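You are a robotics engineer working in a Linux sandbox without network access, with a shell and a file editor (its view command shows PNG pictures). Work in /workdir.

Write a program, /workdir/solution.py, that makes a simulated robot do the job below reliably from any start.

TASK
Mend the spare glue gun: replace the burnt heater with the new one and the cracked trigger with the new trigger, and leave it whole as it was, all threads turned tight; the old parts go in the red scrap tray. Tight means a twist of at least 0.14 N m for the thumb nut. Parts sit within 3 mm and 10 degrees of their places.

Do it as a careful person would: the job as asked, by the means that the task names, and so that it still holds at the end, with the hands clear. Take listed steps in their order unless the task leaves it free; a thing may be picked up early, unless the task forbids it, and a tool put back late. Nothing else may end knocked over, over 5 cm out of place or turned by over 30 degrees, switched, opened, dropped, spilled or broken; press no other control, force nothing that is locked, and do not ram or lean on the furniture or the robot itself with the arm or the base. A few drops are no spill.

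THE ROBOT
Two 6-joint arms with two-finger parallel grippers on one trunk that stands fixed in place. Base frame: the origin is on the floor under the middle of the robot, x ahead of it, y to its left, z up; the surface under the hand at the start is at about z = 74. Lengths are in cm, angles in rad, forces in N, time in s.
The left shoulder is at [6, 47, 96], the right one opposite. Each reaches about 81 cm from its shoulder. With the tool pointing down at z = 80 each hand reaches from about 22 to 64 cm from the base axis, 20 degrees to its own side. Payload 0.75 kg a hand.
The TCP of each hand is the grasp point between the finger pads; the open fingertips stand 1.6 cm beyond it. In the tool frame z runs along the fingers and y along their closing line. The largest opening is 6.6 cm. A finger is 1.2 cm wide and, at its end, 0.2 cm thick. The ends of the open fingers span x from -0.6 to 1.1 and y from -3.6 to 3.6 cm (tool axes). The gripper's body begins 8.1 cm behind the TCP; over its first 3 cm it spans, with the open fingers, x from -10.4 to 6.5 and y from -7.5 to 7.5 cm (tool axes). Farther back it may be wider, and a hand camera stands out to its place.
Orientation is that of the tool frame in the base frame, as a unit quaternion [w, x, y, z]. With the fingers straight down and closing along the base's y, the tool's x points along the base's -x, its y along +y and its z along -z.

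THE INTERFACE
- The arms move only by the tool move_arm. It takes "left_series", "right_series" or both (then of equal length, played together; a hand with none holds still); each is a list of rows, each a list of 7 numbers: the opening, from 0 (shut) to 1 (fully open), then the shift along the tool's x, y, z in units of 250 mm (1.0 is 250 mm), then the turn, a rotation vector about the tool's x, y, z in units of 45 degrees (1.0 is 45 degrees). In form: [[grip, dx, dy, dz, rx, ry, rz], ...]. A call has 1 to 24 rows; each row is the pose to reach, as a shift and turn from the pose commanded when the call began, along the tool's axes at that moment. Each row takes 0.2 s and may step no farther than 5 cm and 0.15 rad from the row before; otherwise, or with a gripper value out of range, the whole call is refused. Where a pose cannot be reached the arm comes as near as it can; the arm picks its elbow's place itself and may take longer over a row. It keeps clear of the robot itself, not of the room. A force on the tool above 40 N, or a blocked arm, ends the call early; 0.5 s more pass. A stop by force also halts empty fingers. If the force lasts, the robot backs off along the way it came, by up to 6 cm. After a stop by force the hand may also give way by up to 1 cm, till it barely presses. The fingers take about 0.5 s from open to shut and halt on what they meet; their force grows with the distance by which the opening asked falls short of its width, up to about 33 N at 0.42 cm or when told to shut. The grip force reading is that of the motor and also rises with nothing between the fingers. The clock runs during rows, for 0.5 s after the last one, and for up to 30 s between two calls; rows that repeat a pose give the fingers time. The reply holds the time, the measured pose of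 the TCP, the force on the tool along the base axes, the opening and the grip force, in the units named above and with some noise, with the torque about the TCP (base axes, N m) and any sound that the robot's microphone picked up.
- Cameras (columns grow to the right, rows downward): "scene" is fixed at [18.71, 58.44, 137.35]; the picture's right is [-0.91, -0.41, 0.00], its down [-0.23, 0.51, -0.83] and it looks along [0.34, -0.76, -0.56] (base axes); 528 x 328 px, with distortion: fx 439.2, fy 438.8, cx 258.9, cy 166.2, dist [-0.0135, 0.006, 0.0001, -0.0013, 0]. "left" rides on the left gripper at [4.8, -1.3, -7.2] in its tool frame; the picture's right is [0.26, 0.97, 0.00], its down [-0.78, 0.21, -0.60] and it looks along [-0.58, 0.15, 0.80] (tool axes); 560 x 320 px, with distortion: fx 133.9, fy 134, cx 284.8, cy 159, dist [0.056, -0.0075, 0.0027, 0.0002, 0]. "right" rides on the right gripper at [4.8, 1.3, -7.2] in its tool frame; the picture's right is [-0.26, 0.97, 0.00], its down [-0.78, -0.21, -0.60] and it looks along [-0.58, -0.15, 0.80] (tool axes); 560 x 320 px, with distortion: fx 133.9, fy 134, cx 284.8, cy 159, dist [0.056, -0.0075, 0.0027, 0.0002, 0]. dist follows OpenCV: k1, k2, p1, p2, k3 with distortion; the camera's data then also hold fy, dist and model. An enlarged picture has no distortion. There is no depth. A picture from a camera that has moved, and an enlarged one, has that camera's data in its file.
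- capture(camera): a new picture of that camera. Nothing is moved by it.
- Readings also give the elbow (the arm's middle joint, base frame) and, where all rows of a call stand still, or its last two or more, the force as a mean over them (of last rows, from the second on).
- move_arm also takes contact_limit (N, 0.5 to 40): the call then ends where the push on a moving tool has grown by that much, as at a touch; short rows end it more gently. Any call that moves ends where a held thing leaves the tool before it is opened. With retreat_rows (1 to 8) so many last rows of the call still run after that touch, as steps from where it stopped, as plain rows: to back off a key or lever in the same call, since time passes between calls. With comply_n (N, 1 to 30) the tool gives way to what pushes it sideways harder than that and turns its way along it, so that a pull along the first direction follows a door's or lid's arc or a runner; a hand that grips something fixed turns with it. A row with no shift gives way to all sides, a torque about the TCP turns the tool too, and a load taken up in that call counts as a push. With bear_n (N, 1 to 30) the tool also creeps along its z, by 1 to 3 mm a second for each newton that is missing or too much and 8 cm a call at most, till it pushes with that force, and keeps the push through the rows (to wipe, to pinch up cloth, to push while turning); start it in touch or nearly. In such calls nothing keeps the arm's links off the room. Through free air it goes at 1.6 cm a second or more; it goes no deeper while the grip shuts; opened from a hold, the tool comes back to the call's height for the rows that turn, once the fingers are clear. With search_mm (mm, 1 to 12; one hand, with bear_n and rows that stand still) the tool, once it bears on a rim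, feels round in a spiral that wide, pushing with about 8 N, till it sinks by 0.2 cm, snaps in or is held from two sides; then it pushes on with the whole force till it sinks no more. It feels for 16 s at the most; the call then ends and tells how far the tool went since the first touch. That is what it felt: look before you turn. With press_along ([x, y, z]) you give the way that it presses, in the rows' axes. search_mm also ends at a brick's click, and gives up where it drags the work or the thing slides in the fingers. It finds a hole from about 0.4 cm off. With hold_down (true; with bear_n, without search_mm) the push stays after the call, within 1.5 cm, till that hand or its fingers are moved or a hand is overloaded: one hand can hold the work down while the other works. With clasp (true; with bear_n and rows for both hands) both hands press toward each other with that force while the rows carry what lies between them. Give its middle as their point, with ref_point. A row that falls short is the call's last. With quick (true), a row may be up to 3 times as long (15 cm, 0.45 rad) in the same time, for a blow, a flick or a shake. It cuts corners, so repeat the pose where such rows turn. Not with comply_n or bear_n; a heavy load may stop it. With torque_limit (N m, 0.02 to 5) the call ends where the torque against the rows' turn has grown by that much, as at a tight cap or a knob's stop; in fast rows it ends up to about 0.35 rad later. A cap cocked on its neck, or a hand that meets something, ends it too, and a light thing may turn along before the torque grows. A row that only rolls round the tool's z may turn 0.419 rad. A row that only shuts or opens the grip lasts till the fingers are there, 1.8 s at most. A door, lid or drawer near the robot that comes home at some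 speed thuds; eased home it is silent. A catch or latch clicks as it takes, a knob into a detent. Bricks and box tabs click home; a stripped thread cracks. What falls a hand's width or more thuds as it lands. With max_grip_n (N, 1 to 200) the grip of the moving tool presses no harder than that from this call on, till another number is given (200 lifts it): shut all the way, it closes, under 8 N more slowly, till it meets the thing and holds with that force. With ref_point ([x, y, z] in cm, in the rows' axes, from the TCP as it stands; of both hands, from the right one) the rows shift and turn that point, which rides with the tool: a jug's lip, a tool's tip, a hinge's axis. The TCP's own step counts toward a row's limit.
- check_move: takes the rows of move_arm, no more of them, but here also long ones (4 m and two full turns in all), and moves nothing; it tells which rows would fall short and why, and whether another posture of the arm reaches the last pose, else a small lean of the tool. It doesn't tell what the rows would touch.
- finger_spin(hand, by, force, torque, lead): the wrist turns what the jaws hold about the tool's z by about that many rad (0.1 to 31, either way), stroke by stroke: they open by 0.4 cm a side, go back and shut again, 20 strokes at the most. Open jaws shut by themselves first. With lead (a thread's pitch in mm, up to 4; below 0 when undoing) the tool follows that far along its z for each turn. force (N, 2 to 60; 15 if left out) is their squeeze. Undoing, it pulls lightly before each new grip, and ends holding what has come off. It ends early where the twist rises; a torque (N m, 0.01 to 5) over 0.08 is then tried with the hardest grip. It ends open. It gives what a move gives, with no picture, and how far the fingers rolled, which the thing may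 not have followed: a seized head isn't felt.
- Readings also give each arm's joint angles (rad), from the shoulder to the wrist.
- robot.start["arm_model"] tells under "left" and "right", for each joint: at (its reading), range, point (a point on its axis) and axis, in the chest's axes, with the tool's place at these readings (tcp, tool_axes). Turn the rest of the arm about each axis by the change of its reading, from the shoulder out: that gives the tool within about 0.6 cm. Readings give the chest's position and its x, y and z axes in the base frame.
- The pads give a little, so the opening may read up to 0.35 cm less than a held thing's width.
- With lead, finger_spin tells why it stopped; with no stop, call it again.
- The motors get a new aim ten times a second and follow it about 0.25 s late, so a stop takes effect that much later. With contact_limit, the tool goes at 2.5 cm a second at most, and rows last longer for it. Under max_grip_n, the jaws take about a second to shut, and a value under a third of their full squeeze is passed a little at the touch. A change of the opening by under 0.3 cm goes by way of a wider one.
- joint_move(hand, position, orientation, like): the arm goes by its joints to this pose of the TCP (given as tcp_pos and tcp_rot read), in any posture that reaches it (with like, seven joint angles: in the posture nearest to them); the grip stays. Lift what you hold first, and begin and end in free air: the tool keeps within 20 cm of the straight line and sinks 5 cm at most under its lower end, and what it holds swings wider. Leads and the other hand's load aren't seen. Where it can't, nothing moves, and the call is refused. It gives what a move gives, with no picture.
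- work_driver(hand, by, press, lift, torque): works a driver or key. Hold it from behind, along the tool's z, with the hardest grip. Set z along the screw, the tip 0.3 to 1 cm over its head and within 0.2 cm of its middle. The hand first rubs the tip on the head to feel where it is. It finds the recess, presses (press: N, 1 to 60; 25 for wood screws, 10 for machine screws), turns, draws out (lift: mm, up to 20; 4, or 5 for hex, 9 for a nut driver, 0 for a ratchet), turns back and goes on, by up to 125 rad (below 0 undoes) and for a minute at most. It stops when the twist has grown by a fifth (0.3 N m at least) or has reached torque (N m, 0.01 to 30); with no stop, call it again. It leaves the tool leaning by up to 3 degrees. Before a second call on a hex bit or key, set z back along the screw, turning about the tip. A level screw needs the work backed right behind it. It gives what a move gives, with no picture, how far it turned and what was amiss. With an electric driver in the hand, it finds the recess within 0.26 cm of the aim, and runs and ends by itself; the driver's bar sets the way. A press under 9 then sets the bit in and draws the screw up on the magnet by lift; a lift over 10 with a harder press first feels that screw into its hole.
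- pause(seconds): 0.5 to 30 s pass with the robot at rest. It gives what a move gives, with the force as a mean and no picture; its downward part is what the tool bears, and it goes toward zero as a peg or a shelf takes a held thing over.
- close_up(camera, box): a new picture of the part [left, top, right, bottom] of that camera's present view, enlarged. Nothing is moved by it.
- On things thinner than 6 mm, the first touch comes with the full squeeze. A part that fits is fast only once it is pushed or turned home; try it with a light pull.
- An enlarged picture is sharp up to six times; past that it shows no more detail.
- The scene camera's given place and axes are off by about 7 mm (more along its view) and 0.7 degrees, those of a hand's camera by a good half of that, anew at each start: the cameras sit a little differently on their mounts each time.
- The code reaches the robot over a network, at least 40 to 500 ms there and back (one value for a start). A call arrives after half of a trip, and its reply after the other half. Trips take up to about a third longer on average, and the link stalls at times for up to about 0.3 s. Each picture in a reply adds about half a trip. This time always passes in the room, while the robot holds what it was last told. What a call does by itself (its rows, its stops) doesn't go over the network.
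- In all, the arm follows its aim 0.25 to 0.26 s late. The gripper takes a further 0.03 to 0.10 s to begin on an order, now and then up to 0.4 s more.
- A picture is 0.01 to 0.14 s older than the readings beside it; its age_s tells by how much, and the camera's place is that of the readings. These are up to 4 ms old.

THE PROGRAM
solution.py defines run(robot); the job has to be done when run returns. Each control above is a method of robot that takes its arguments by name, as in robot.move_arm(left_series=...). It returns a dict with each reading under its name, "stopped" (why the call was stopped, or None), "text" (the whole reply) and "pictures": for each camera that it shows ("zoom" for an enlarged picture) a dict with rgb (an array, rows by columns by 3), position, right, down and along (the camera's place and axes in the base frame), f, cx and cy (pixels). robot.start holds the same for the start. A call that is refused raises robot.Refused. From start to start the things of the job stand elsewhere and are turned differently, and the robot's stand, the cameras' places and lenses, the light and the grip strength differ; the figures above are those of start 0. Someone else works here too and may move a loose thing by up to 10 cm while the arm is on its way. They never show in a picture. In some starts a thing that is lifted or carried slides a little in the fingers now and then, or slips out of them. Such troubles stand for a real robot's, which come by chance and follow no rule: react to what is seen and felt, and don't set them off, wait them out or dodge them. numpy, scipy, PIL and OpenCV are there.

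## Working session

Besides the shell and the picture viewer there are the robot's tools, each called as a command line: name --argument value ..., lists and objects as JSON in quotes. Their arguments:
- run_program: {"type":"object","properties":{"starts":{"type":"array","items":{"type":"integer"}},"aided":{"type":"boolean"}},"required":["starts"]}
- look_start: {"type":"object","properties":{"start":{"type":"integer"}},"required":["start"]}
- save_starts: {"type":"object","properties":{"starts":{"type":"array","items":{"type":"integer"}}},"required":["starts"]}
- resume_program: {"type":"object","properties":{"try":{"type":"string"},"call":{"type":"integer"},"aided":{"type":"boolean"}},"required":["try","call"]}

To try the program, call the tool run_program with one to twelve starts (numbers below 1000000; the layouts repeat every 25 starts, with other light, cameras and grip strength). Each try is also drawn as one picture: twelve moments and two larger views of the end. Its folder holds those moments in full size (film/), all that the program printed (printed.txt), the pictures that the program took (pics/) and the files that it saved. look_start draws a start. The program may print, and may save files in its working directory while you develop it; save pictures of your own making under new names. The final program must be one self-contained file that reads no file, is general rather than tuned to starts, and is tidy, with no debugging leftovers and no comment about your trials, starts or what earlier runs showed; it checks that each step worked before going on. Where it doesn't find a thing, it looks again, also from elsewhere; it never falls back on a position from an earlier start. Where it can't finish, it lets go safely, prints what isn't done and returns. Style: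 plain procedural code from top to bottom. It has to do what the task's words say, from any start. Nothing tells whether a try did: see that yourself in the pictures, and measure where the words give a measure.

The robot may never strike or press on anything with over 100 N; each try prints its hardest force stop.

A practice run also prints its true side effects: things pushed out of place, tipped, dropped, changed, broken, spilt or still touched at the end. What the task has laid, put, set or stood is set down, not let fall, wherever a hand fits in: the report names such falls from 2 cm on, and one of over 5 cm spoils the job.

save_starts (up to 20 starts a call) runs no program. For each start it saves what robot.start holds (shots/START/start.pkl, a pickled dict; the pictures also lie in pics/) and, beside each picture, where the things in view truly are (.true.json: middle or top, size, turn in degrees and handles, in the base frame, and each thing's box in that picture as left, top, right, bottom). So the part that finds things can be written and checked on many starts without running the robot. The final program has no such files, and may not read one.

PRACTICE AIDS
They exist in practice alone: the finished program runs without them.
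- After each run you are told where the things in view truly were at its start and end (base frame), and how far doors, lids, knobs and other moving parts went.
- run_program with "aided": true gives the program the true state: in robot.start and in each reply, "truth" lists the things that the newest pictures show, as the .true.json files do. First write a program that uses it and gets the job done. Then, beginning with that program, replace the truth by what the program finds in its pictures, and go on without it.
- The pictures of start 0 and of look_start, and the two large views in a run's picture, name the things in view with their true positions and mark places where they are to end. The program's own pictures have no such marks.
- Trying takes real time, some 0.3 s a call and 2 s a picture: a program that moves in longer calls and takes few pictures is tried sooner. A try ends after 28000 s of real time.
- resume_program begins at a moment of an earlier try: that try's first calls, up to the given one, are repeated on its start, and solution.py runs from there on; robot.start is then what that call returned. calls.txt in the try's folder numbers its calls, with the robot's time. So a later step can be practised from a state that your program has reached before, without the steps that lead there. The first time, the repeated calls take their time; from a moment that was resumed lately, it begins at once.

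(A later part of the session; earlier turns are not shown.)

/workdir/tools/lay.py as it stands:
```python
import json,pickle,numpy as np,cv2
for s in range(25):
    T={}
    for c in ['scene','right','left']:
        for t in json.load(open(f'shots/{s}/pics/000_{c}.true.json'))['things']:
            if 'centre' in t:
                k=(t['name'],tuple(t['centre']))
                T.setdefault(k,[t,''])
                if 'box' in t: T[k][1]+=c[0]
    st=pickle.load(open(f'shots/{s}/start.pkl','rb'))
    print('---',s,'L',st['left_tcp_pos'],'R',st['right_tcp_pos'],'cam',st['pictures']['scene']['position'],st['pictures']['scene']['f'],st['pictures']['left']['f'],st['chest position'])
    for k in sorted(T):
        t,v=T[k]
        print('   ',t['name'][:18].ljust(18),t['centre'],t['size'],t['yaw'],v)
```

```bash
cd /workdir; ls -R runs/003_start0; cat runs/003_start0/calls.txt; cat runs/003_start0/printed.txt | head; python3 -c "
import cv2,glob,numpy as np
f=sorted(glob.glob('runs/003_start0/pics/*zoom*.png'));print(f)
ims=[cv2.resize(cv2.imread(x),(528,328)) for x in f]
ims.append(ims[0]*0)
g=np.vstack([np.hstack(ims[r*3:r*3+3]) for r in range(3)])
cv2.imwrite('view/a.png',g)
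"
```

```text
runs/003_start0:
calls.txt
film
film.png
pics
printed.txt
solution.py

runs/003_start0/film:
00_0s.png
01_0s.png
02_0s.png
03_0s.png
04_0s.png
05_0s.png
06_1s.png
07_1s.png
08_1s.png
09_1s.png
10_1s.png
11_1s.png

runs/003_start0/pics:
000_left.json
000_left.png
000_right.json
000_right.png
000_scene.json
000_scene.png
001_zoom.json
001_zoom.png
002_zoom.json
002_zoom.png
003_zoom.json
003_zoom.png
004_zoom.json
004_zoom.png
005_zoom.json
005_zoom.png
006_zoom.json
006_zoom.png
007_zoom.json
007_zoom.png
008_zoom.json
008_zoom.png
009_left.json
009_left.png
1 0.1 s close_up
2 0.2 s close_up
3 0.2 s close_up
4 0.3 s close_up
5 0.4 s close_up
6 0.5 s close_up
7 0.6 s close_up
8 0.7 s close_up
9 0.7 s capture
1.27 times; it has an f, cx and cy of its own
{'position': array([ 18.71,  58.44, 137.35]), 'right': array([-0.9138, -0.4061,  0.    ]), 'down': array([-0.2278,  0.5127, -0.8278]), 'along': array([ 0.3362, -0.7565, -0.561 ]), 'f': 556.6, 'cx': 345.1, 'cy': 122.3, 'age_s': 0.059, 'rgb': (328, 528, 3)}
{'position': array([ 30.04,   4.03, 105.08]), 'right': array([-0.2516,  0.9677,  0.0171]), 'down': array([0.782 , 0.1929, 0.5927]), 'along': array([ 0.5703,  0.1626, -0.8052]), 'f': 302.4, 'cx': 373.8, 'cy': -1.5, 'age_s': 0.051, 'rgb': (318, 560, 3)}
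taken dict_keys(['stopped', 'text', 'taken', 'pictures'])
['runs/003_start0/pics/001_zoom.png', 'runs/003_start0/pics/002_zoom.png', 'runs/003_start0/pics/003_zoom.png', 'runs/003_start0/pics/004_zoom.png', 'runs/003_start0/pics/005_zoom.png', 'runs/003_start0/pics/006_zoom.png', 'runs/003_start0/pics/007_zoom.png', 'runs/003_start0/pics/008_zoom.png']
```

View /workdir/view/a.png

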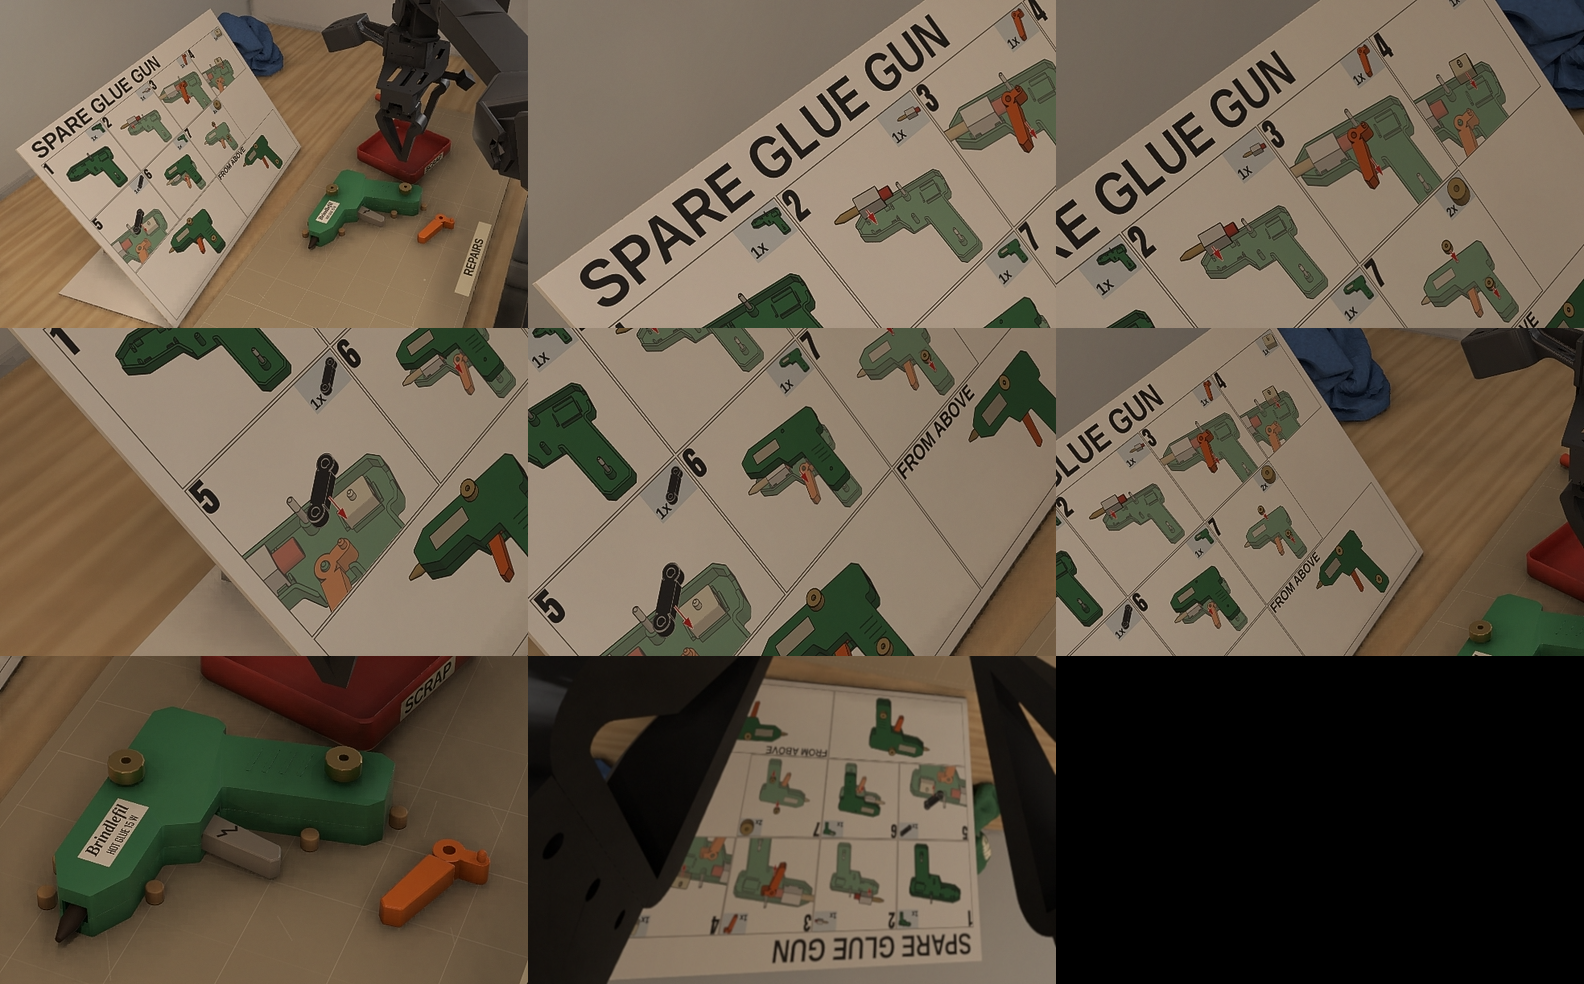

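```bash
cd /workdir; cat > solution.py <<'E'
import numpy as np, pickle, os, sys, time
from scipy.spatial.transform import Rotation as Ro
def q2R(q): return Ro.from_quat([q[1],q[2],q[3],q[0]]).as_matrix()
def R2q(R):
    q=Ro.from_matrix(R).as_quat(); return [float(q[3]),float(q[0]),float(q[1]),float(q[2])]
def down(yaw,lean=0,az=0):
    a=np.radians(az)
    return Ro.from_rotvec(np.radians(lean)*np.array([np.sin(a),-np.cos(a),0])).as_matrix()@Ro.from_euler('z',yaw,degrees=True).as_matrix()@np.diag([-1.,1,-1])
def run(robot):
    print(os.getcwd(), sys.executable, os.path.exists('/workdir/tools/lay.py'), os.cpu_count(), [m for m in dir(robot) if m[0]!='_'])
    s=robot.start
    cmd={h:[np.array(s[h+'_tcp_pos']),q2R(s[h+'_tcp_rot'])] for h in('left','right')}
    log=[]
    def go(h,p,R,g=1,step=3.,hold=2):
        p0,R0=cmd[h]; p=np.array(p,float)
        d=R0.T@(p-p0); w=Ro.from_matrix(R0.T@R).as_rotvec()
        n=int(max(np.linalg.norm(d)/step,np.linalg.norm(w)/0.14))+1
        rows=[[g,*(d*(i+1)/n/25),*(w*(i+1)/n/(np.pi/4))] for i in range(n)]
        rows+= [rows[-1]]*hold
        t=time.time()
        r=robot.move_arm(**{h+'_series':[[float(x) for x in q] for q in rows]})
        cmd[h]=[p,R]
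        e=np.array(r[h+'_tcp_pos'])-p; w=np.degrees(Ro.from_matrix(q2R(r[h+'_tcp_rot'])@R.T).as_rotvec())
        print(h,p,'err',e.round(2),w.round(1),'F',r[h+'_contact_force'],r[h+'_joint angles'],r['stopped'],list(r['pictures']),round(time.time()-t,2))
        return r
    def shots(h,r,boxes):
        log.append((h,r,cmd[h]))
        for b in boxes:
            t=time.time()
            z=robot.close_up(camera=h,box=b); log.append((h,z,cmd[h]))
        print(time.time()-t)
    r=go('left',[25,25,100],down(0)); print(r['text']); print(r.keys())
    B=[[140,40,420,200],[210,80,350,160]]
    r=go('right',[42,-6,92],down(45,0,50)); shots('right',r,B)
    r=go('right',[43,-3,86],down(50,8,50)); shots('right',r,B)
    r=go('right',[40,-3,86],down(0,8,50)); shots('right',r,B)
    r=go('right',[38.8,-6.2,83],down(50,0,50)); shots('right',r,B)
    r=go('right',[38.8,-6.2,83],down(50,0,50),g=0.4); shots('right',r,B)
    r=go('right',[38.8,-6.2,83],down(50,0,50),g=0); shots('right',r,B)
    r=go('right',[43,-3,86],down(100,8,50)); shots('right',r,B)
    r=go('right',[49.4,-1.5,84],down(50,10,46)); shots('right',r,B)
    r=go('right',[49.4,-1.5,84],down(50,0,46)); print(r['text'])
    pickle.dump(log,open('log.pkl','wb'))
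E
```

```text
(no output)
```

run_program --starts '[0]'

```text
start 0: the program ran to its end; ended at 21 s after 26 calls; force stops 0; side effects: none; picture: runs/004_start0/film.png
truly, at the start (base frame, cm): new heater middle [50.4, -33.0, 76.2], turned -21.0 degrees; new trigger middle [32.3, -2.1, 76.2], turned 169.0 degrees; glue gun cover middle [43.2, -0.7, 77.3], turned -90.0 degrees; thumb nut middle [49.4, -1.5, 78.7], turned -90.0 degrees; thumb nut middle [38.8, -6.2, 78.7], turned -90.0 degrees; burnt heater middle [48.2, 4.4, 76.5], turned -90.0 degrees; cracked trigger middle [43.2, -1.6, 76.4], turned -90.0 degrees; red scrap tray top [43.3, -18.9, 75.6], turned 75.0 degrees; beige project board middle [40.5, 0.0, 75.0], turned -90.0 degrees; glue gun body middle [43.2, -0.8, 77.1], turned -90.0 degrees; red scrap tray middle [43.3, -18.9, 76.4], turned -105.0 degrees; glue gun leaflet middle [70.0, 6.9, 87.3], turned -85.0 degrees
truly, at the end (base frame, cm): new heater middle [50.4, -33.0, 76.2], turned -21.0 degrees; new trigger middle [32.3, -2.1, 76.2], turned 169.0 degrees; glue gun cover middle [43.2, -0.7, 77.3], turned -90.0 degrees; thumb nut middle [49.4, -1.5, 78.7], turned -90.0 degrees; thumb nut middle [38.8, -6.2, 78.7], turned -90.0 degrees; burnt heater middle [48.2, 4.4, 76.5], turned -90.0 degrees; cracked trigger middle [43.2, -1.6, 76.4], turned -90.0 degrees; red scrap tray top [43.3, -18.9, 75.6], turned 75.0 degrees; glue gun body middle [43.2, -0.8, 77.1], turned -90.0 degrees; beige project board middle [40.5, 0.0, 75.0], turned -90.0 degrees; red scrap tray middle [43.3, -18.9, 76.4], turned -105.0 degrees; glue gun leaflet middle [70.0, 6.9, 87.3], turned -85.0 degrees
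ht_gripper_force', 'right_joint angles', 'right_elbow', "left joints allow a turn about the tool's z of", 'chest position', 'chest axes', 'pictures'])
right [42. -6. 92.] err [ 0.05 -0.03  0.12] [-0.1  0.1  0. ] F [-4.6, -4.8, -1.2] [0.85, 0.745, 0.0, 0.89, -0.002, 1.511, 0.063] None [] 3.87
0.9175689220428467
right [43. -3. 86.] err [ 0.13 -0.09  0.23] [ 0.1 -0.  -0.2] F [0.9, 1.1, 0.3] [0.869, 0.789, 0.0, 1.014, 0.0, 1.197, 0.0] None [] 1.35
0.9133658409118652
right [40. -3. 86.] err [ 0.01 -0.12 -1.23] [-1.   0.8 -0. ] F [3.9, 6.6, -1.3] [0.913, 0.744, 0.0, 1.147, -0.003, 1.133, 0.913] None [] 2.55
0.9685471057891846
right [38.8 -6.2 83. ] err [0.29 0.24 0.1 ] [ 0.2 -0.3 -0.5] F [1.3, 1.4, -0.1] [0.892, 0.742, 0.0, 1.204, 0.0, 1.189, 0.028] None [] 2.67
0.9525909423828125
right [38.8 -6.2 83. ] err [0.24 0.23 0.07] [ 0.4 -0.2 -0.1] F [1.0, 1.3, 0.2] [0.892, 0.742, 0.0, 1.206, 0.002, 1.189, 0.021] None [] 1.56
1.2397441864013672
right [38.8 -6.2 83. ] err [0.21 0.22 0.02] [ 0.3 -0.1 -0.2] F [1.6, 1.5, 1.2] [0.892, 0.742, 0.0, 1.206, 0.002, 1.189, 0.021] None [] 1.63
1.1458477973937988
right [43. -3. 86.] err [-0.03  0.08  0.08] [-0.2  0.3 -0.1] F [-4.7, -5.2, -0.8] [0.873, 0.798, 0.0, 1.002, 0.002, 1.206, -0.874] None [] 2.7
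0.9847557544708252
right [49.4 -1.5 84. ] err [-0.05  0.17 -0.04] [-0.3  0.3  0.2] F [-5.0, -6.4, 0.8] [0.812, 1.124, 0.0, 0.443, -0.002, 1.405, -0.065] None [] 2.26
1.109036922454834
right [49.4 -1.5 84. ] err [-0.08  0.14 -0.07] [ 6.  -5.8 -0.1] F [-3.3, -2.8, -0.1] [0.812, 1.194, 0.0, 0.305, -0.002, 1.497, -0.061] None [] 0.95
clock: 21.0
left_tcp_pos: [24.77, 24.76, 99.92]
left_tcp_rot: [0.002, -0.001, 1.0, -0.001]
left_contact_force: [0.8, -0.7, 0.3]
left_moment: [0.0, 0.0, -0.01]
left_opening: 6.62
left_gripper_force: 0.1
left_joint angles: [0.869, -0.202, 0.0, 1.998, 0.0, 1.342, 0.869]
left_elbow: [5.8, 47.21, 126.73]
right_tcp_pos: [49.32, -1.36, 83.93]
right_tcp_rot: [0.068, -0.421, 0.904, 0.026]
right_contact_force: [-3.3, -2.8, -0.1]
right_moment: [0.07, -0.09, -0.04]
right_opening: 6.61
right_gripper_force: 0.0
right_joint angles: [0.812, 1.194, 0.0, 0.305, -0.002, 1.497, -0.061]
right_elbow: [26.89, -25.17, 101.45]
right hand out of reach, approached as far as the arm can: row 1 (row 1: joint 2 at its end (1 is at the shoulder); short by 0.0 cm and 0.07 rad)
right joints allow a turn about the tool's z of: [2.967, -2.967]
chest position: [-0.0, -0.01, 96.0]
chest axes: [[1.0, 0.0, 0.0], [0.0, 1.0, 0.0], [0.0, 0.0, 1.0]]
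```

```bash
cd /workdir; head -c 1800 runs/004_start0/printed.txt; ls runs/004_start0; cat > tools/mont.py <<'E'
import cv2,glob,numpy as np,sys
def mont(ims,cols,out,size=None):
    ims=[cv2.imread(x) if isinstance(x,str) else x for x in ims]
    size=size or (ims[0].shape[1],ims[0].shape[0])
    ims=[cv2.resize(x,size,interpolation=cv2.INTER_AREA if x.shape[1]>size[0] else cv2.INTER_CUBIC) for x in ims]
    while len(ims)%cols: ims.append(ims[0]*0)
    cv2.imwrite(out,np.vstack([np.hstack(ims[i:i+cols]) for i in range(0,len(ims),cols)]))
if __name__=='__main__':
    mont(sys.argv[2:],int(sys.argv[1]),'/workdir/view/a.png')
E
python3 tools/mont.py 3 $(ls runs/004_start0/pics/*zoom.png | awk 'NR%2==1')
```

```text
left [ 25.  25. 100.] err [-0.15 -0.34 -0.09] [-0.1 -0.2  0. ] F [1.7, -2.9, -0.2] [0.871, -0.199, 0.0, 1.995, 0.0, 1.344, 0.871] None [] 2.02
clock: 2.6
left_tcp_pos: [24.85, 24.66, 99.91]
left_tcp_rot: [0.002, 0.0, 1.0, -0.001]
left_contact_force: [1.7, -2.9, -0.2]
left_mean force: [1.88, -2.32, 0.53]
left_moment: [0.09, 0.05, -0.01]
left_opening: 6.62
left_gripper_force: 0.0
left_joint angles: [0.871, -0.199, 0.0, 1.995, 0.0, 1.344, 0.871]
left_elbow: [6.28, 47.2, 126.51]
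right_tcp_pos: [30.95, -17.03, 107.12]
right_tcp_rot: [-0.004, -0.002, 1.0, -0.006]
right_contact_force: [0.0, 0.1, 0.7]
right_mean force: [0.46, 0.37, 0.05]
right_moment: [0.01, 0.01, 0.02]
right_opening: 6.62
right_gripper_force: 0.1
right_joint angles: [0.876, 0.115, 0.0, 1.389, 0.0, 1.651, 0.873]
right_elbow: [12.21, -39.76, 125.05]
left joints allow a turn about the tool's z of: [3.84, -2.094]
chest position: [-0.0, -0.01, 96.0]
chest axes: [[1.0, 0.0, 0.0], [0.0, 1.0, 0.0], [0.0, 0.0, 1.0]]
dict_keys(['stopped', 'text', 'clock', 'left_tcp_pos', 'left_tcp_rot', 'left_contact_force', 'left_mean force', 'left_moment', 'left_opening', 'left_gripper_force', 'left_joint angles', 'left_elbow', 'right_tcp_pos', 'right_tcp_rot', 'right_contact_force', 'right_mean force', 'right_moment', 'right_opening', 'right_gripper_force', 'right_joint angles', 'right_elbow', "left joints allow a turn about the tool's z of", 'chest position', 'chest axes', 'pictures'])
right [42. -6. 92.] err [ 0.05 -0.03  0.12] [-0.1  0.1  0. ] F [-4.6, -4.8, -1.2] [0.85, 0.745, 0.0, 0.89, -0.002, 1.511, 0.063] None [] 3.87
0.9175689220428467
right [43. -3. 86.] err [ 0.13 -0.09  0.23] [ 0.1 -0.  -0.calls.txt
film
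film.png
log.pkl
pics
printed.txt
solution.py
```

View /workdir/view/a.png

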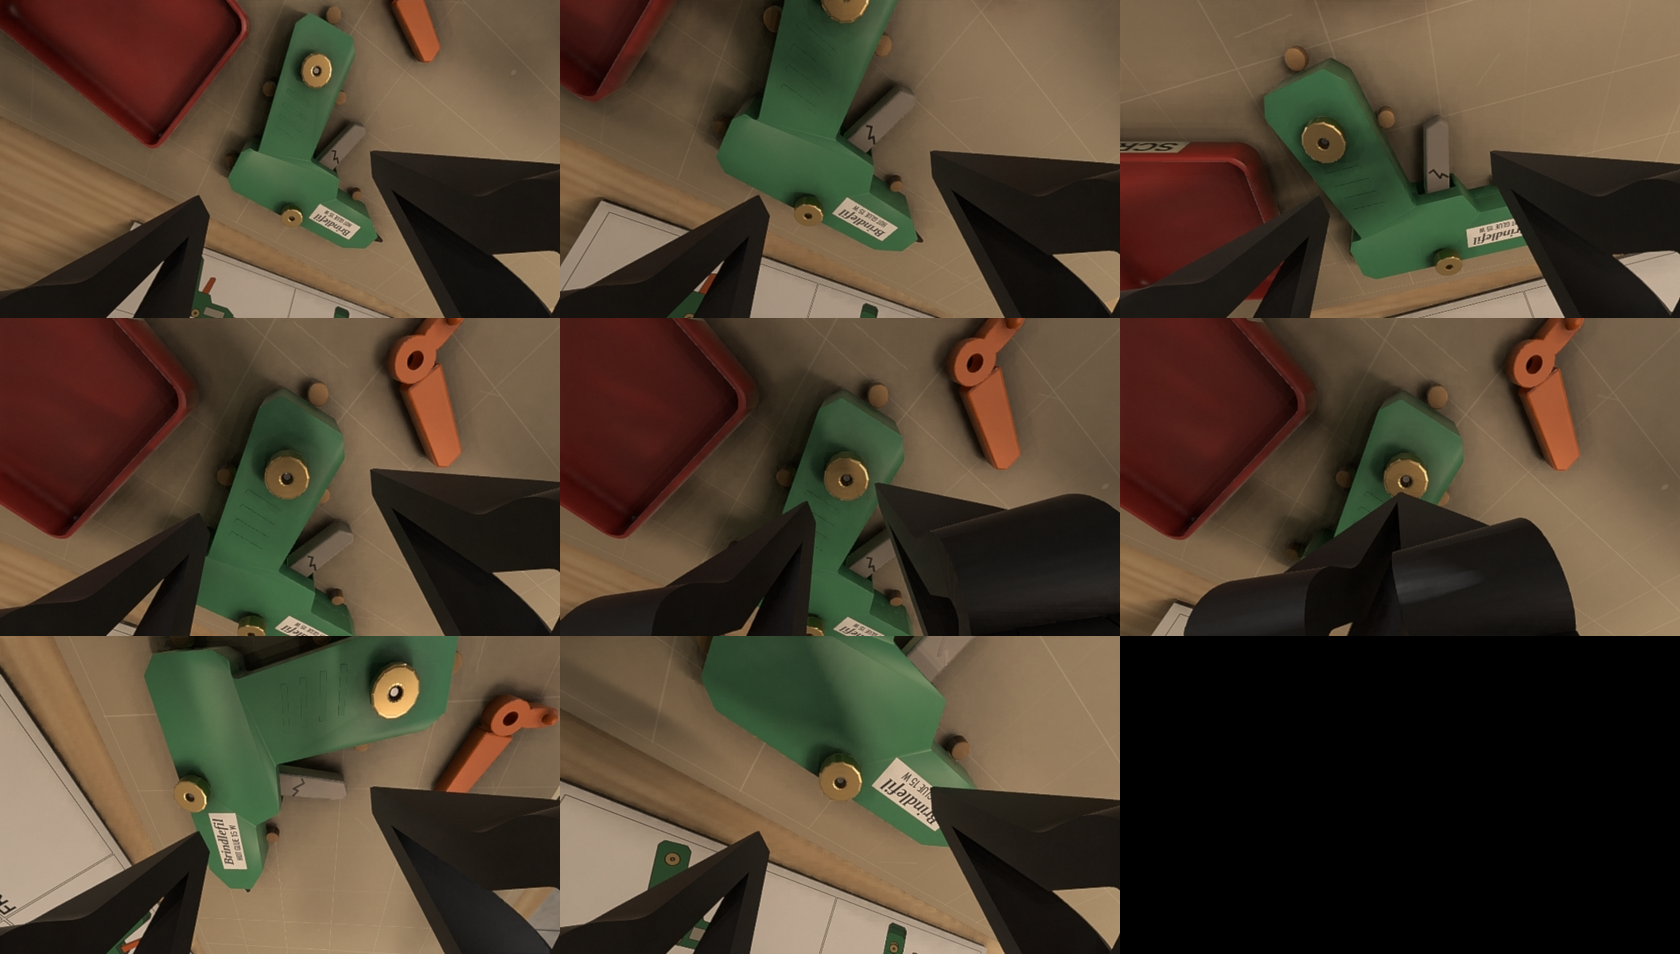

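```bash
cd /workdir; cat > tools/common.py <<'E'
import numpy as np, cv2, pickle, json, glob, sys
from scipy.spatial.transform import Rotation as Ro
sys.path.insert(0,'/workdir/tools')
from mont import mont
def q2R(q): return Ro.from_quat([q[1],q[2],q[3],q[0]]).as_matrix()
def T(R=np.eye(3),p=(0,0,0)):
    M=np.eye(4); M[:3,:3]=R; M[:3,3]=p; return M
inv=np.linalg.inv
def Rz(d): return Ro.from_euler('z',d,degrees=True).as_matrix()
def camT(p):
    R=np.array([p['right'],p['down'],p['along']],float).T
    u,_,v=np.linalg.svd(R); return T(u@v,p['position'])
def proj(p,C,X):
    Y=(np.asarray(X,float)-C[:3,3])@C[:3,:3]
    x=Y[...,0]/Y[...,2]; y=Y[...,1]/Y[...,2]
    if 'dist' in p:
        k1,k2,p1,p2,k3=p['dist']; r=x*x+y*y; s=1+k1*r+k2*r*r+k3*r**3
        x,y=x*s+2*p1*x*y+p2*(r+2*x*x), y*s+p1*(r+2*y*y)+2*p2*x*y
    return np.stack([p['f']*x+p['cx'],p.get('fy',p['f'])*y+p['cy']],-1),Y[...,2]
def ortho(p,C,z,x0,x1,y0,y1,ppc=50,grid=True,gain=1.):
    xs=x0+(np.arange(int((x1-x0)*ppc))+.5)/ppc; ys=y1-(np.arange(int((y1-y0)*ppc))+.5)/ppc
    X,Y=np.meshgrid(xs,ys); uv,d=proj(p,C,np.stack([X,Y,X*0+z],-1))
    uv[d<0.5]=-10
    im=cv2.remap(np.ascontiguousarray(p['rgb'][:,:,::-1]),uv[...,0].astype('f4'),uv[...,1].astype('f4'),cv2.INTER_CUBIC)
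    im=np.clip(im*float(gain),0,255).astype('u1')
    if grid:
        for x in range(int(np.ceil(x0)),int(x1)+1):
            u=int((x-x0)*ppc); cv2.putText(im,str(x),(u-4,10),0,.35,(255,255,0),1)
            for y in range(int(np.ceil(y0)),int(y1)+1):
                v=int((y1-y)*ppc); cv2.drawMarker(im,(u,v),(255,255,0),0,5,1)
        for y in range(int(np.ceil(y0)),int(y1)+1): cv2.putText(im,str(y),(0,int((y1-y)*ppc)+3),0,.35,(255,255,0),1)
    return im
E
cat > solution.py <<'E'
import numpy as np, pickle, os, sys, time
from scipy.spatial.transform import Rotation as Ro
sys.path.insert(0,'/workdir/tools')
from common import *
def down(yaw,lean=0,az=0):
    a=np.radians(az)
    return Ro.from_rotvec(np.radians(lean)*np.array([np.sin(a),-np.cos(a),0])).as_matrix()@Ro.from_euler('z',yaw,degrees=True).as_matrix()@np.diag([-1.,1,-1])
def run(robot):
    s=robot.start
    cmd={h:[np.array(s[h+'_tcp_pos']),q2R(s[h+'_tcp_rot'])] for h in('left','right')}
    log=[]
    def go(h,p,R,g=1,step=3.,hold=2):
        p0,R0=cmd[h]; p=np.array(p,float)
        d=R0.T@(p-p0); w=Ro.from_matrix(R0.T@R).as_rotvec()
        n=int(max(np.linalg.norm(d)/step,np.linalg.norm(w)/0.14))+1
        rows=[[g,*(d*(i+1)/n/25),*(w*(i+1)/n/(np.pi/4))] for i in range(n)]
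        rows+= [rows[-1]]*hold
        r=robot.move_arm(**{h+'_series':[[float(x) for x in q] for q in rows]})
        cmd[h]=[p,R]
        return r
    def shots(h,r,boxes):
        for b in boxes:
            z=robot.close_up(camera=h,box=b); log.append((h,r,z['pictures']['zoom']))
    r=go('left',[25,25,100],down(0))
    B=[[170,0,400,131]]
    for p,a in [([48,-1,98],(0,8,50)),([47,1,98],(45,8,50)),([43,3,98],(90,8,50)),([40,3,97],(135,8,50)),([38,-2,97],(180,0,50)),([40,-5,97],(210,0,50)),([42,-5,97],(135,0,50)),([44,-3,95],(45,0,50)),([46,-5,95],(-45,0,50)),([44,-7,95],(-90,0,50)),([46,-3,92],(0,15,50)),([44,-3,92],(0,-5,50))]:
        r=go('right',p,down(*a)); shots('right',r,B)
    r=go('right',[30,-25,100],down(0))
    for p,a in [([48,-1,98],(0,12,-50)),([46,-3,98],(-45,12,-50)),([43,-4,98],(-90,12,-50)),([39,-3,97],(-135,8,-50)),([38,0,97],(-180,0,-50)),([40,5,97],(-90,0,-50)),([44,3,95],(-45,0,-50)),([46,4,95],(45,0,-50)),([44,6,95],(90,0,-50)),([46,0,92],(0,15,-50))]:
        r=go('left',p,down(*a)); shots('left',r,B)
    pickle.dump(log,open('log.pkl','wb'))
E
```

```text
(no output)
```

run_program --starts '[0]'

```text
start 0: the program ran to its end; ended at 58 s after 46 calls; force stops 0; side effects: none; picture: runs/005_start0/film.png
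truly, at the start (base frame, cm): new heater middle [50.4, -33.0, 76.2], turned -21.0 degrees; new trigger middle [32.3, -2.1, 76.2], turned 169.0 degrees; glue gun cover middle [43.2, -0.7, 77.3], turned -90.0 degrees; thumb nut middle [49.4, -1.5, 78.7], turned -90.0 degrees; thumb nut middle [38.8, -6.2, 78.7], turned -90.0 degrees; burnt heater middle [48.2, 4.4, 76.5], turned -90.0 degrees; cracked trigger middle [43.2, -1.6, 76.4], turned -90.0 degrees; red scrap tray top [43.3, -18.9, 75.6], turned 75.0 degrees; beige project board middle [40.5, 0.0, 75.0], turned -90.0 degrees; glue gun body middle [43.2, -0.8, 77.1], turned -90.0 degrees; red scrap tray middle [43.3, -18.9, 76.4], turned -105.0 degrees; glue gun leaflet middle [70.0, 6.9, 87.3], turned -85.0 degrees
truly, at the end (base frame, cm): new heater middle [50.4, -33.0, 76.2], turned -21.0 degrees; new trigger middle [32.3, -2.1, 76.2], turned 169.0 degrees; glue gun cover middle [43.2, -0.7, 77.3], turned -90.0 degrees; thumb nut middle [49.4, -1.5, 78.7], turned -90.0 degrees; thumb nut middle [38.8, -6.2, 78.7], turned -90.0 degrees; burnt heater middle [48.2, 4.4, 76.5], turned -90.0 degrees; cracked trigger middle [43.2, -1.6, 76.4], turned -90.0 degrees; red scrap tray top [43.3, -18.9, 75.6], turned 75.0 degrees; glue gun body middle [43.2, -0.8, 77.1], turned -90.0 degrees; beige project board middle [40.5, 0.0, 75.0], turned -90.0 degrees; red scrap tray middle [43.3, -18.9, 76.4], turned -105.0 degrees; glue gun leaflet middle [70.0, 6.9, 87.3], turned -85.0 degrees
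```

```bash
cd /workdir; python3 -c "
import sys;sys.path.insert(0,'tools')
from common import *
L=pickle.load(open('runs/005_start0/log.pkl','rb'))
G=T(Rz(-90),[43.25,-0.75,75.2])
ims=[ortho(p,inv(G)@camT(p),2.9,-11,11,-10,10,14,False) for h,r,p in L]
mont(ims,6,'view/a.png')
"
```

```text
(no output)
```

View /workdir/view/a.png

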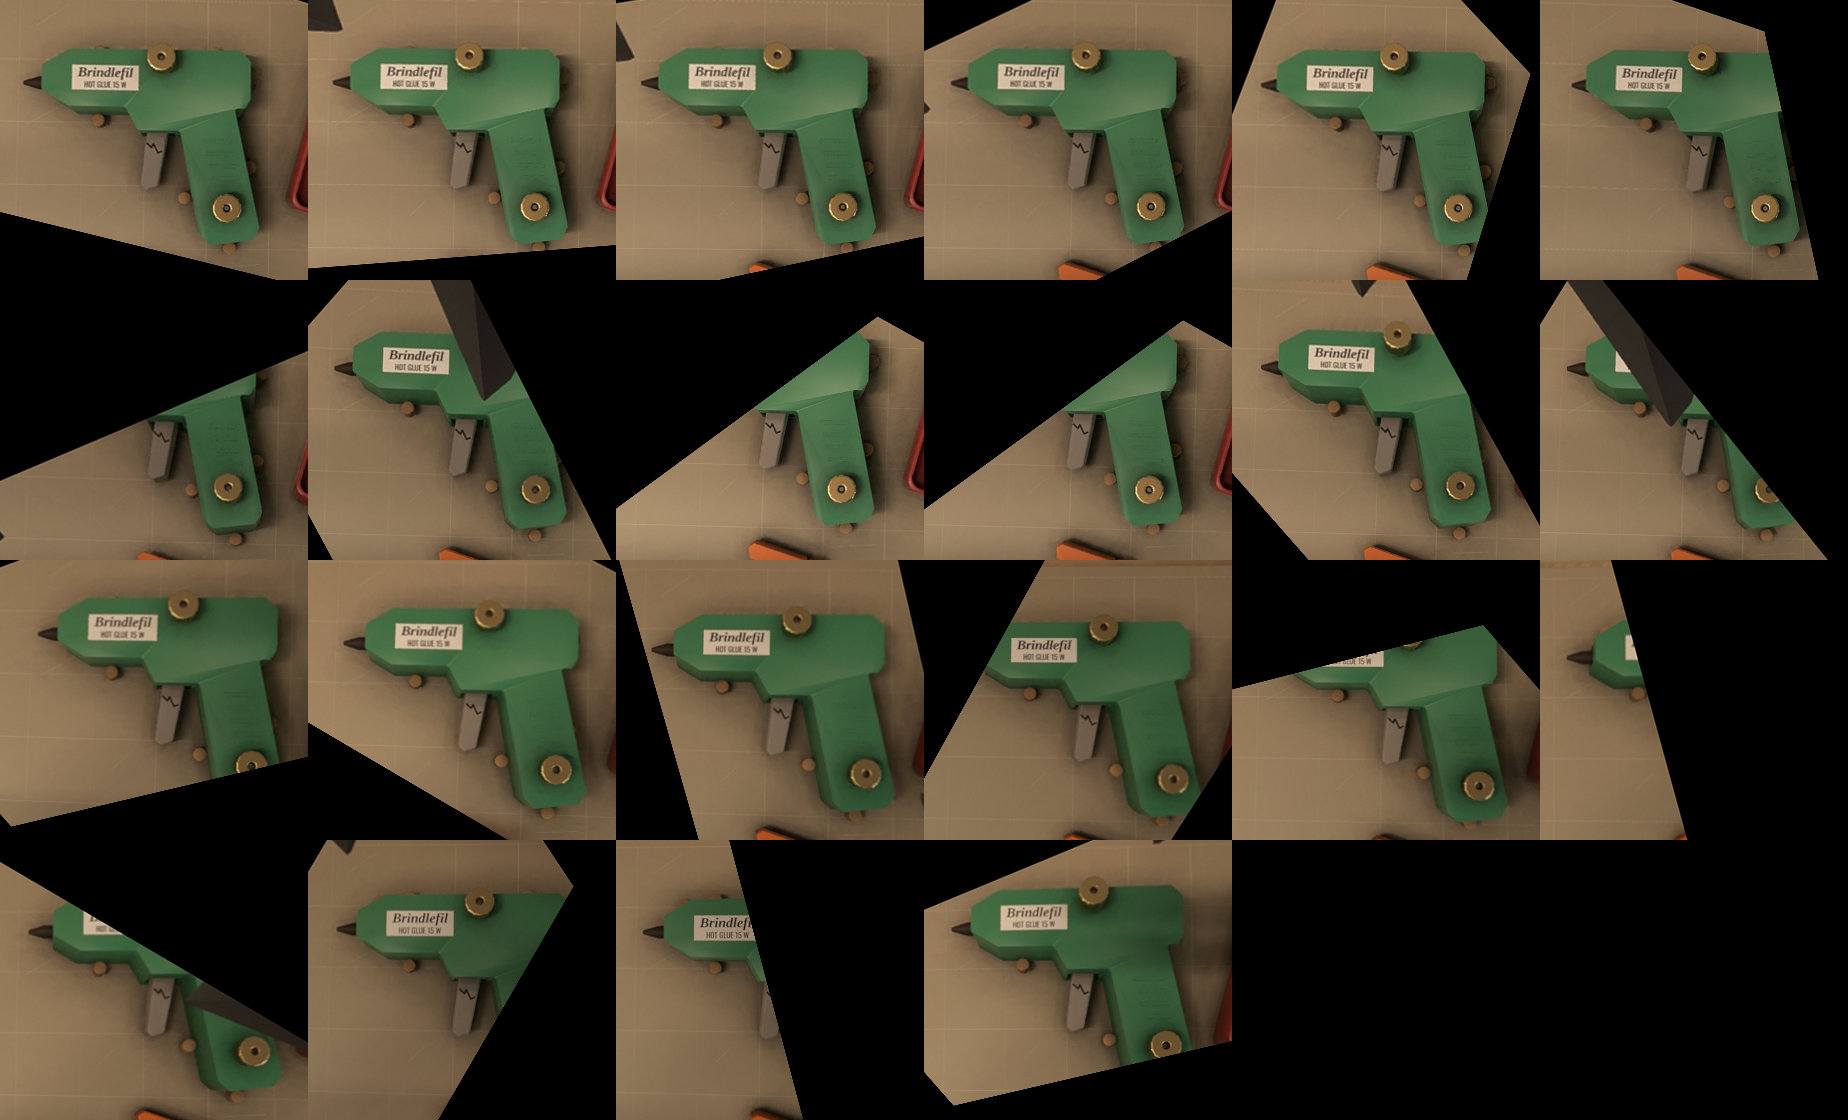

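```bash
cd /workdir; python3 -c "
import sys;sys.path.insert(0,'tools')
from common import *
L=pickle.load(open('runs/005_start0/log.pkl','rb'))
G=T(Rz(-90),[43.25,-0.75,75.2])
h,r,p=L[0]
cv2.imwrite('view/a.png',ortho(p,inv(G)@camT(p),2.9,-10,9,-8.5,8.5,60,True,1.3))
"
```

```text
(no output)
```

View /workdir/view/a.png

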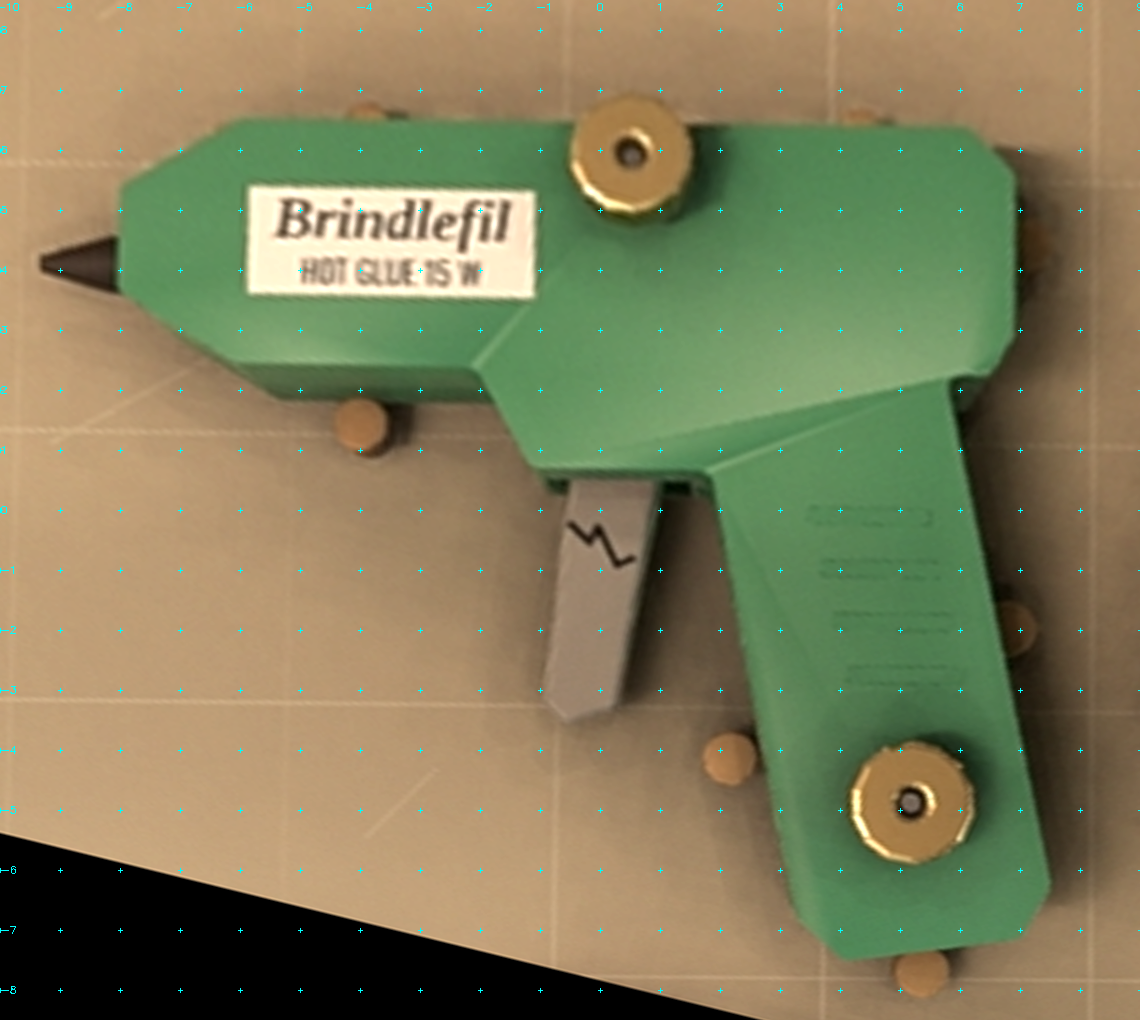

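```bash
cd /workdir; cat > solution.py <<'E'
import numpy as np, pickle, os, sys, time
from scipy.spatial.transform import Rotation as Ro
sys.path.insert(0,'/workdir/tools')
from common import *
def down(yaw,lean=0,az=0):
    a=np.radians(az)
    return Ro.from_rotvec(np.radians(lean)*np.array([np.sin(a),-np.cos(a),0])).as_matrix()@Ro.from_euler('z',yaw,degrees=True).as_matrix()@np.diag([-1.,1,-1])
def run(robot):
    s=robot.start
    cmd={h:[np.array(s[h+'_tcp_pos']),q2R(s[h+'_tcp_rot'])] for h in('left','right')}
    log=[]
    def go(h,p,R,g=1,step=3.,hold=2):
        p0,R0=cmd[h]; p=np.array(p,float)
        d=R0.T@(p-p0); w=Ro.from_matrix(R0.T@R).as_rotvec()
        n=int(max(np.linalg.norm(d)/step,np.linalg.norm(w)/0.14))+1
        rows=[[g,*(d*(i+1)/n/25),*(w*(i+1)/n/(np.pi/4))] for i in range(n)]
        rows+= [rows[-1]]*hold
        r=robot.move_arm(**{h+'_series':[[float(x) for x in q] for q in rows]})
        cmd[h]=[p,R]
        return r
    def shots(h,r,boxes,cam=None):
        for b in boxes:
            z=robot.close_up(camera=cam or h,box=b); log.append((h,r,z['pictures']['zoom']))
    for h,o in (('left','right'),('right','left')):
        sg=1 if h=='left' else -1
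        go(o,[25,-25*sg,100],down(0))
        for g in (1,0.6,0.3,0):
            r=go(h,[38,20,86] if h=='left' else [34,8,86],down(-45*sg,0),g,hold=4)
            shots(h,r,[[210,95,360,181]])
        r=go(h,[38,20,86] if h=='left' else [34,8,86],down(-45*sg,0),1,hold=4)
        if h=='left':
            P=s['pictures']['scene']
            for yaw in (-20,-65,-110):
                r=go(h,[40,18,82],down(yaw),0.5)
                uv,_=proj(P,camT(P),[40,18,84.5]); u,v=uv
                shots(h,r,[[int(u-56),int(v-35),int(u+56),int(v+35)]],'scene')
            r=go(h,[38,20,95],down(0),1)
    pickle.dump(log,open('log.pkl','wb'))
E
```

```text
(no output)
```

run_program --starts '[0]'

```text
start 0: the program ran to its end; ended at 35 s after 27 calls; force stops 0; side effects: none; picture: runs/006_start0/film.png
truly, at the start (base frame, cm): new heater middle [50.4, -33.0, 76.2], turned -21.0 degrees; new trigger middle [32.3, -2.1, 76.2], turned 169.0 degrees; glue gun cover middle [43.2, -0.7, 77.3], turned -90.0 degrees; thumb nut middle [49.4, -1.5, 78.7], turned -90.0 degrees; thumb nut middle [38.8, -6.2, 78.7], turned -90.0 degrees; burnt heater middle [48.2, 4.4, 76.5], turned -90.0 degrees; cracked trigger middle [43.2, -1.6, 76.4], turned -90.0 degrees; red scrap tray top [43.3, -18.9, 75.6], turned 75.0 degrees; beige project board middle [40.5, 0.0, 75.0], turned -90.0 degrees; glue gun body middle [43.2, -0.8, 77.1], turned -90.0 degrees; red scrap tray middle [43.3, -18.9, 76.4], turned -105.0 degrees; glue gun leaflet middle [70.0, 6.9, 87.3], turned -85.0 degrees
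truly, at the end (base frame, cm): new heater middle [50.4, -33.0, 76.2], turned -21.0 degrees; new trigger middle [32.3, -2.1, 76.2], turned 169.0 degrees; glue gun cover middle [43.2, -0.7, 77.3], turned -90.0 degrees; thumb nut middle [49.4, -1.5, 78.7], turned -90.0 degrees; thumb nut middle [38.8, -6.2, 78.7], turned -90.0 degrees; burnt heater middle [48.2, 4.4, 76.5], turned -90.0 degrees; cracked trigger middle [43.2, -1.6, 76.4], turned -90.0 degrees; red scrap tray top [43.3, -18.9, 75.6], turned 75.0 degrees; beige project board middle [40.5, 0.0, 75.0], turned -90.0 degrees; glue gun body middle [43.2, -0.8, 77.1], turned -90.0 degrees; red scrap tray middle [43.3, -18.9, 76.4], turned -105.0 degrees; glue gun leaflet middle [70.0, 6.9, 87.3], turned -85.0 degrees
```

```bash
cd /workdir; d=$(ls -d runs/* | tail -1); echo $d; python3 -c "
import sys;sys.path.insert(0,'tools')
from common import *
L=pickle.load(open('$d/log.pkl','rb'))
ims=[(255*(p['rgb'][:,:,::-1]/255.)**.55).astype('u1') for h,r,p in L]
print([r[h+'_opening'] for h,r,p in L])
mont(ims,3,'view/a.png')
"
```

```text
runs/006_start0
[6.62, 3.99, 1.99, 0.0, 3.33, 3.33, 3.33, 6.62, 4.0, 2.0, 0.01]
```

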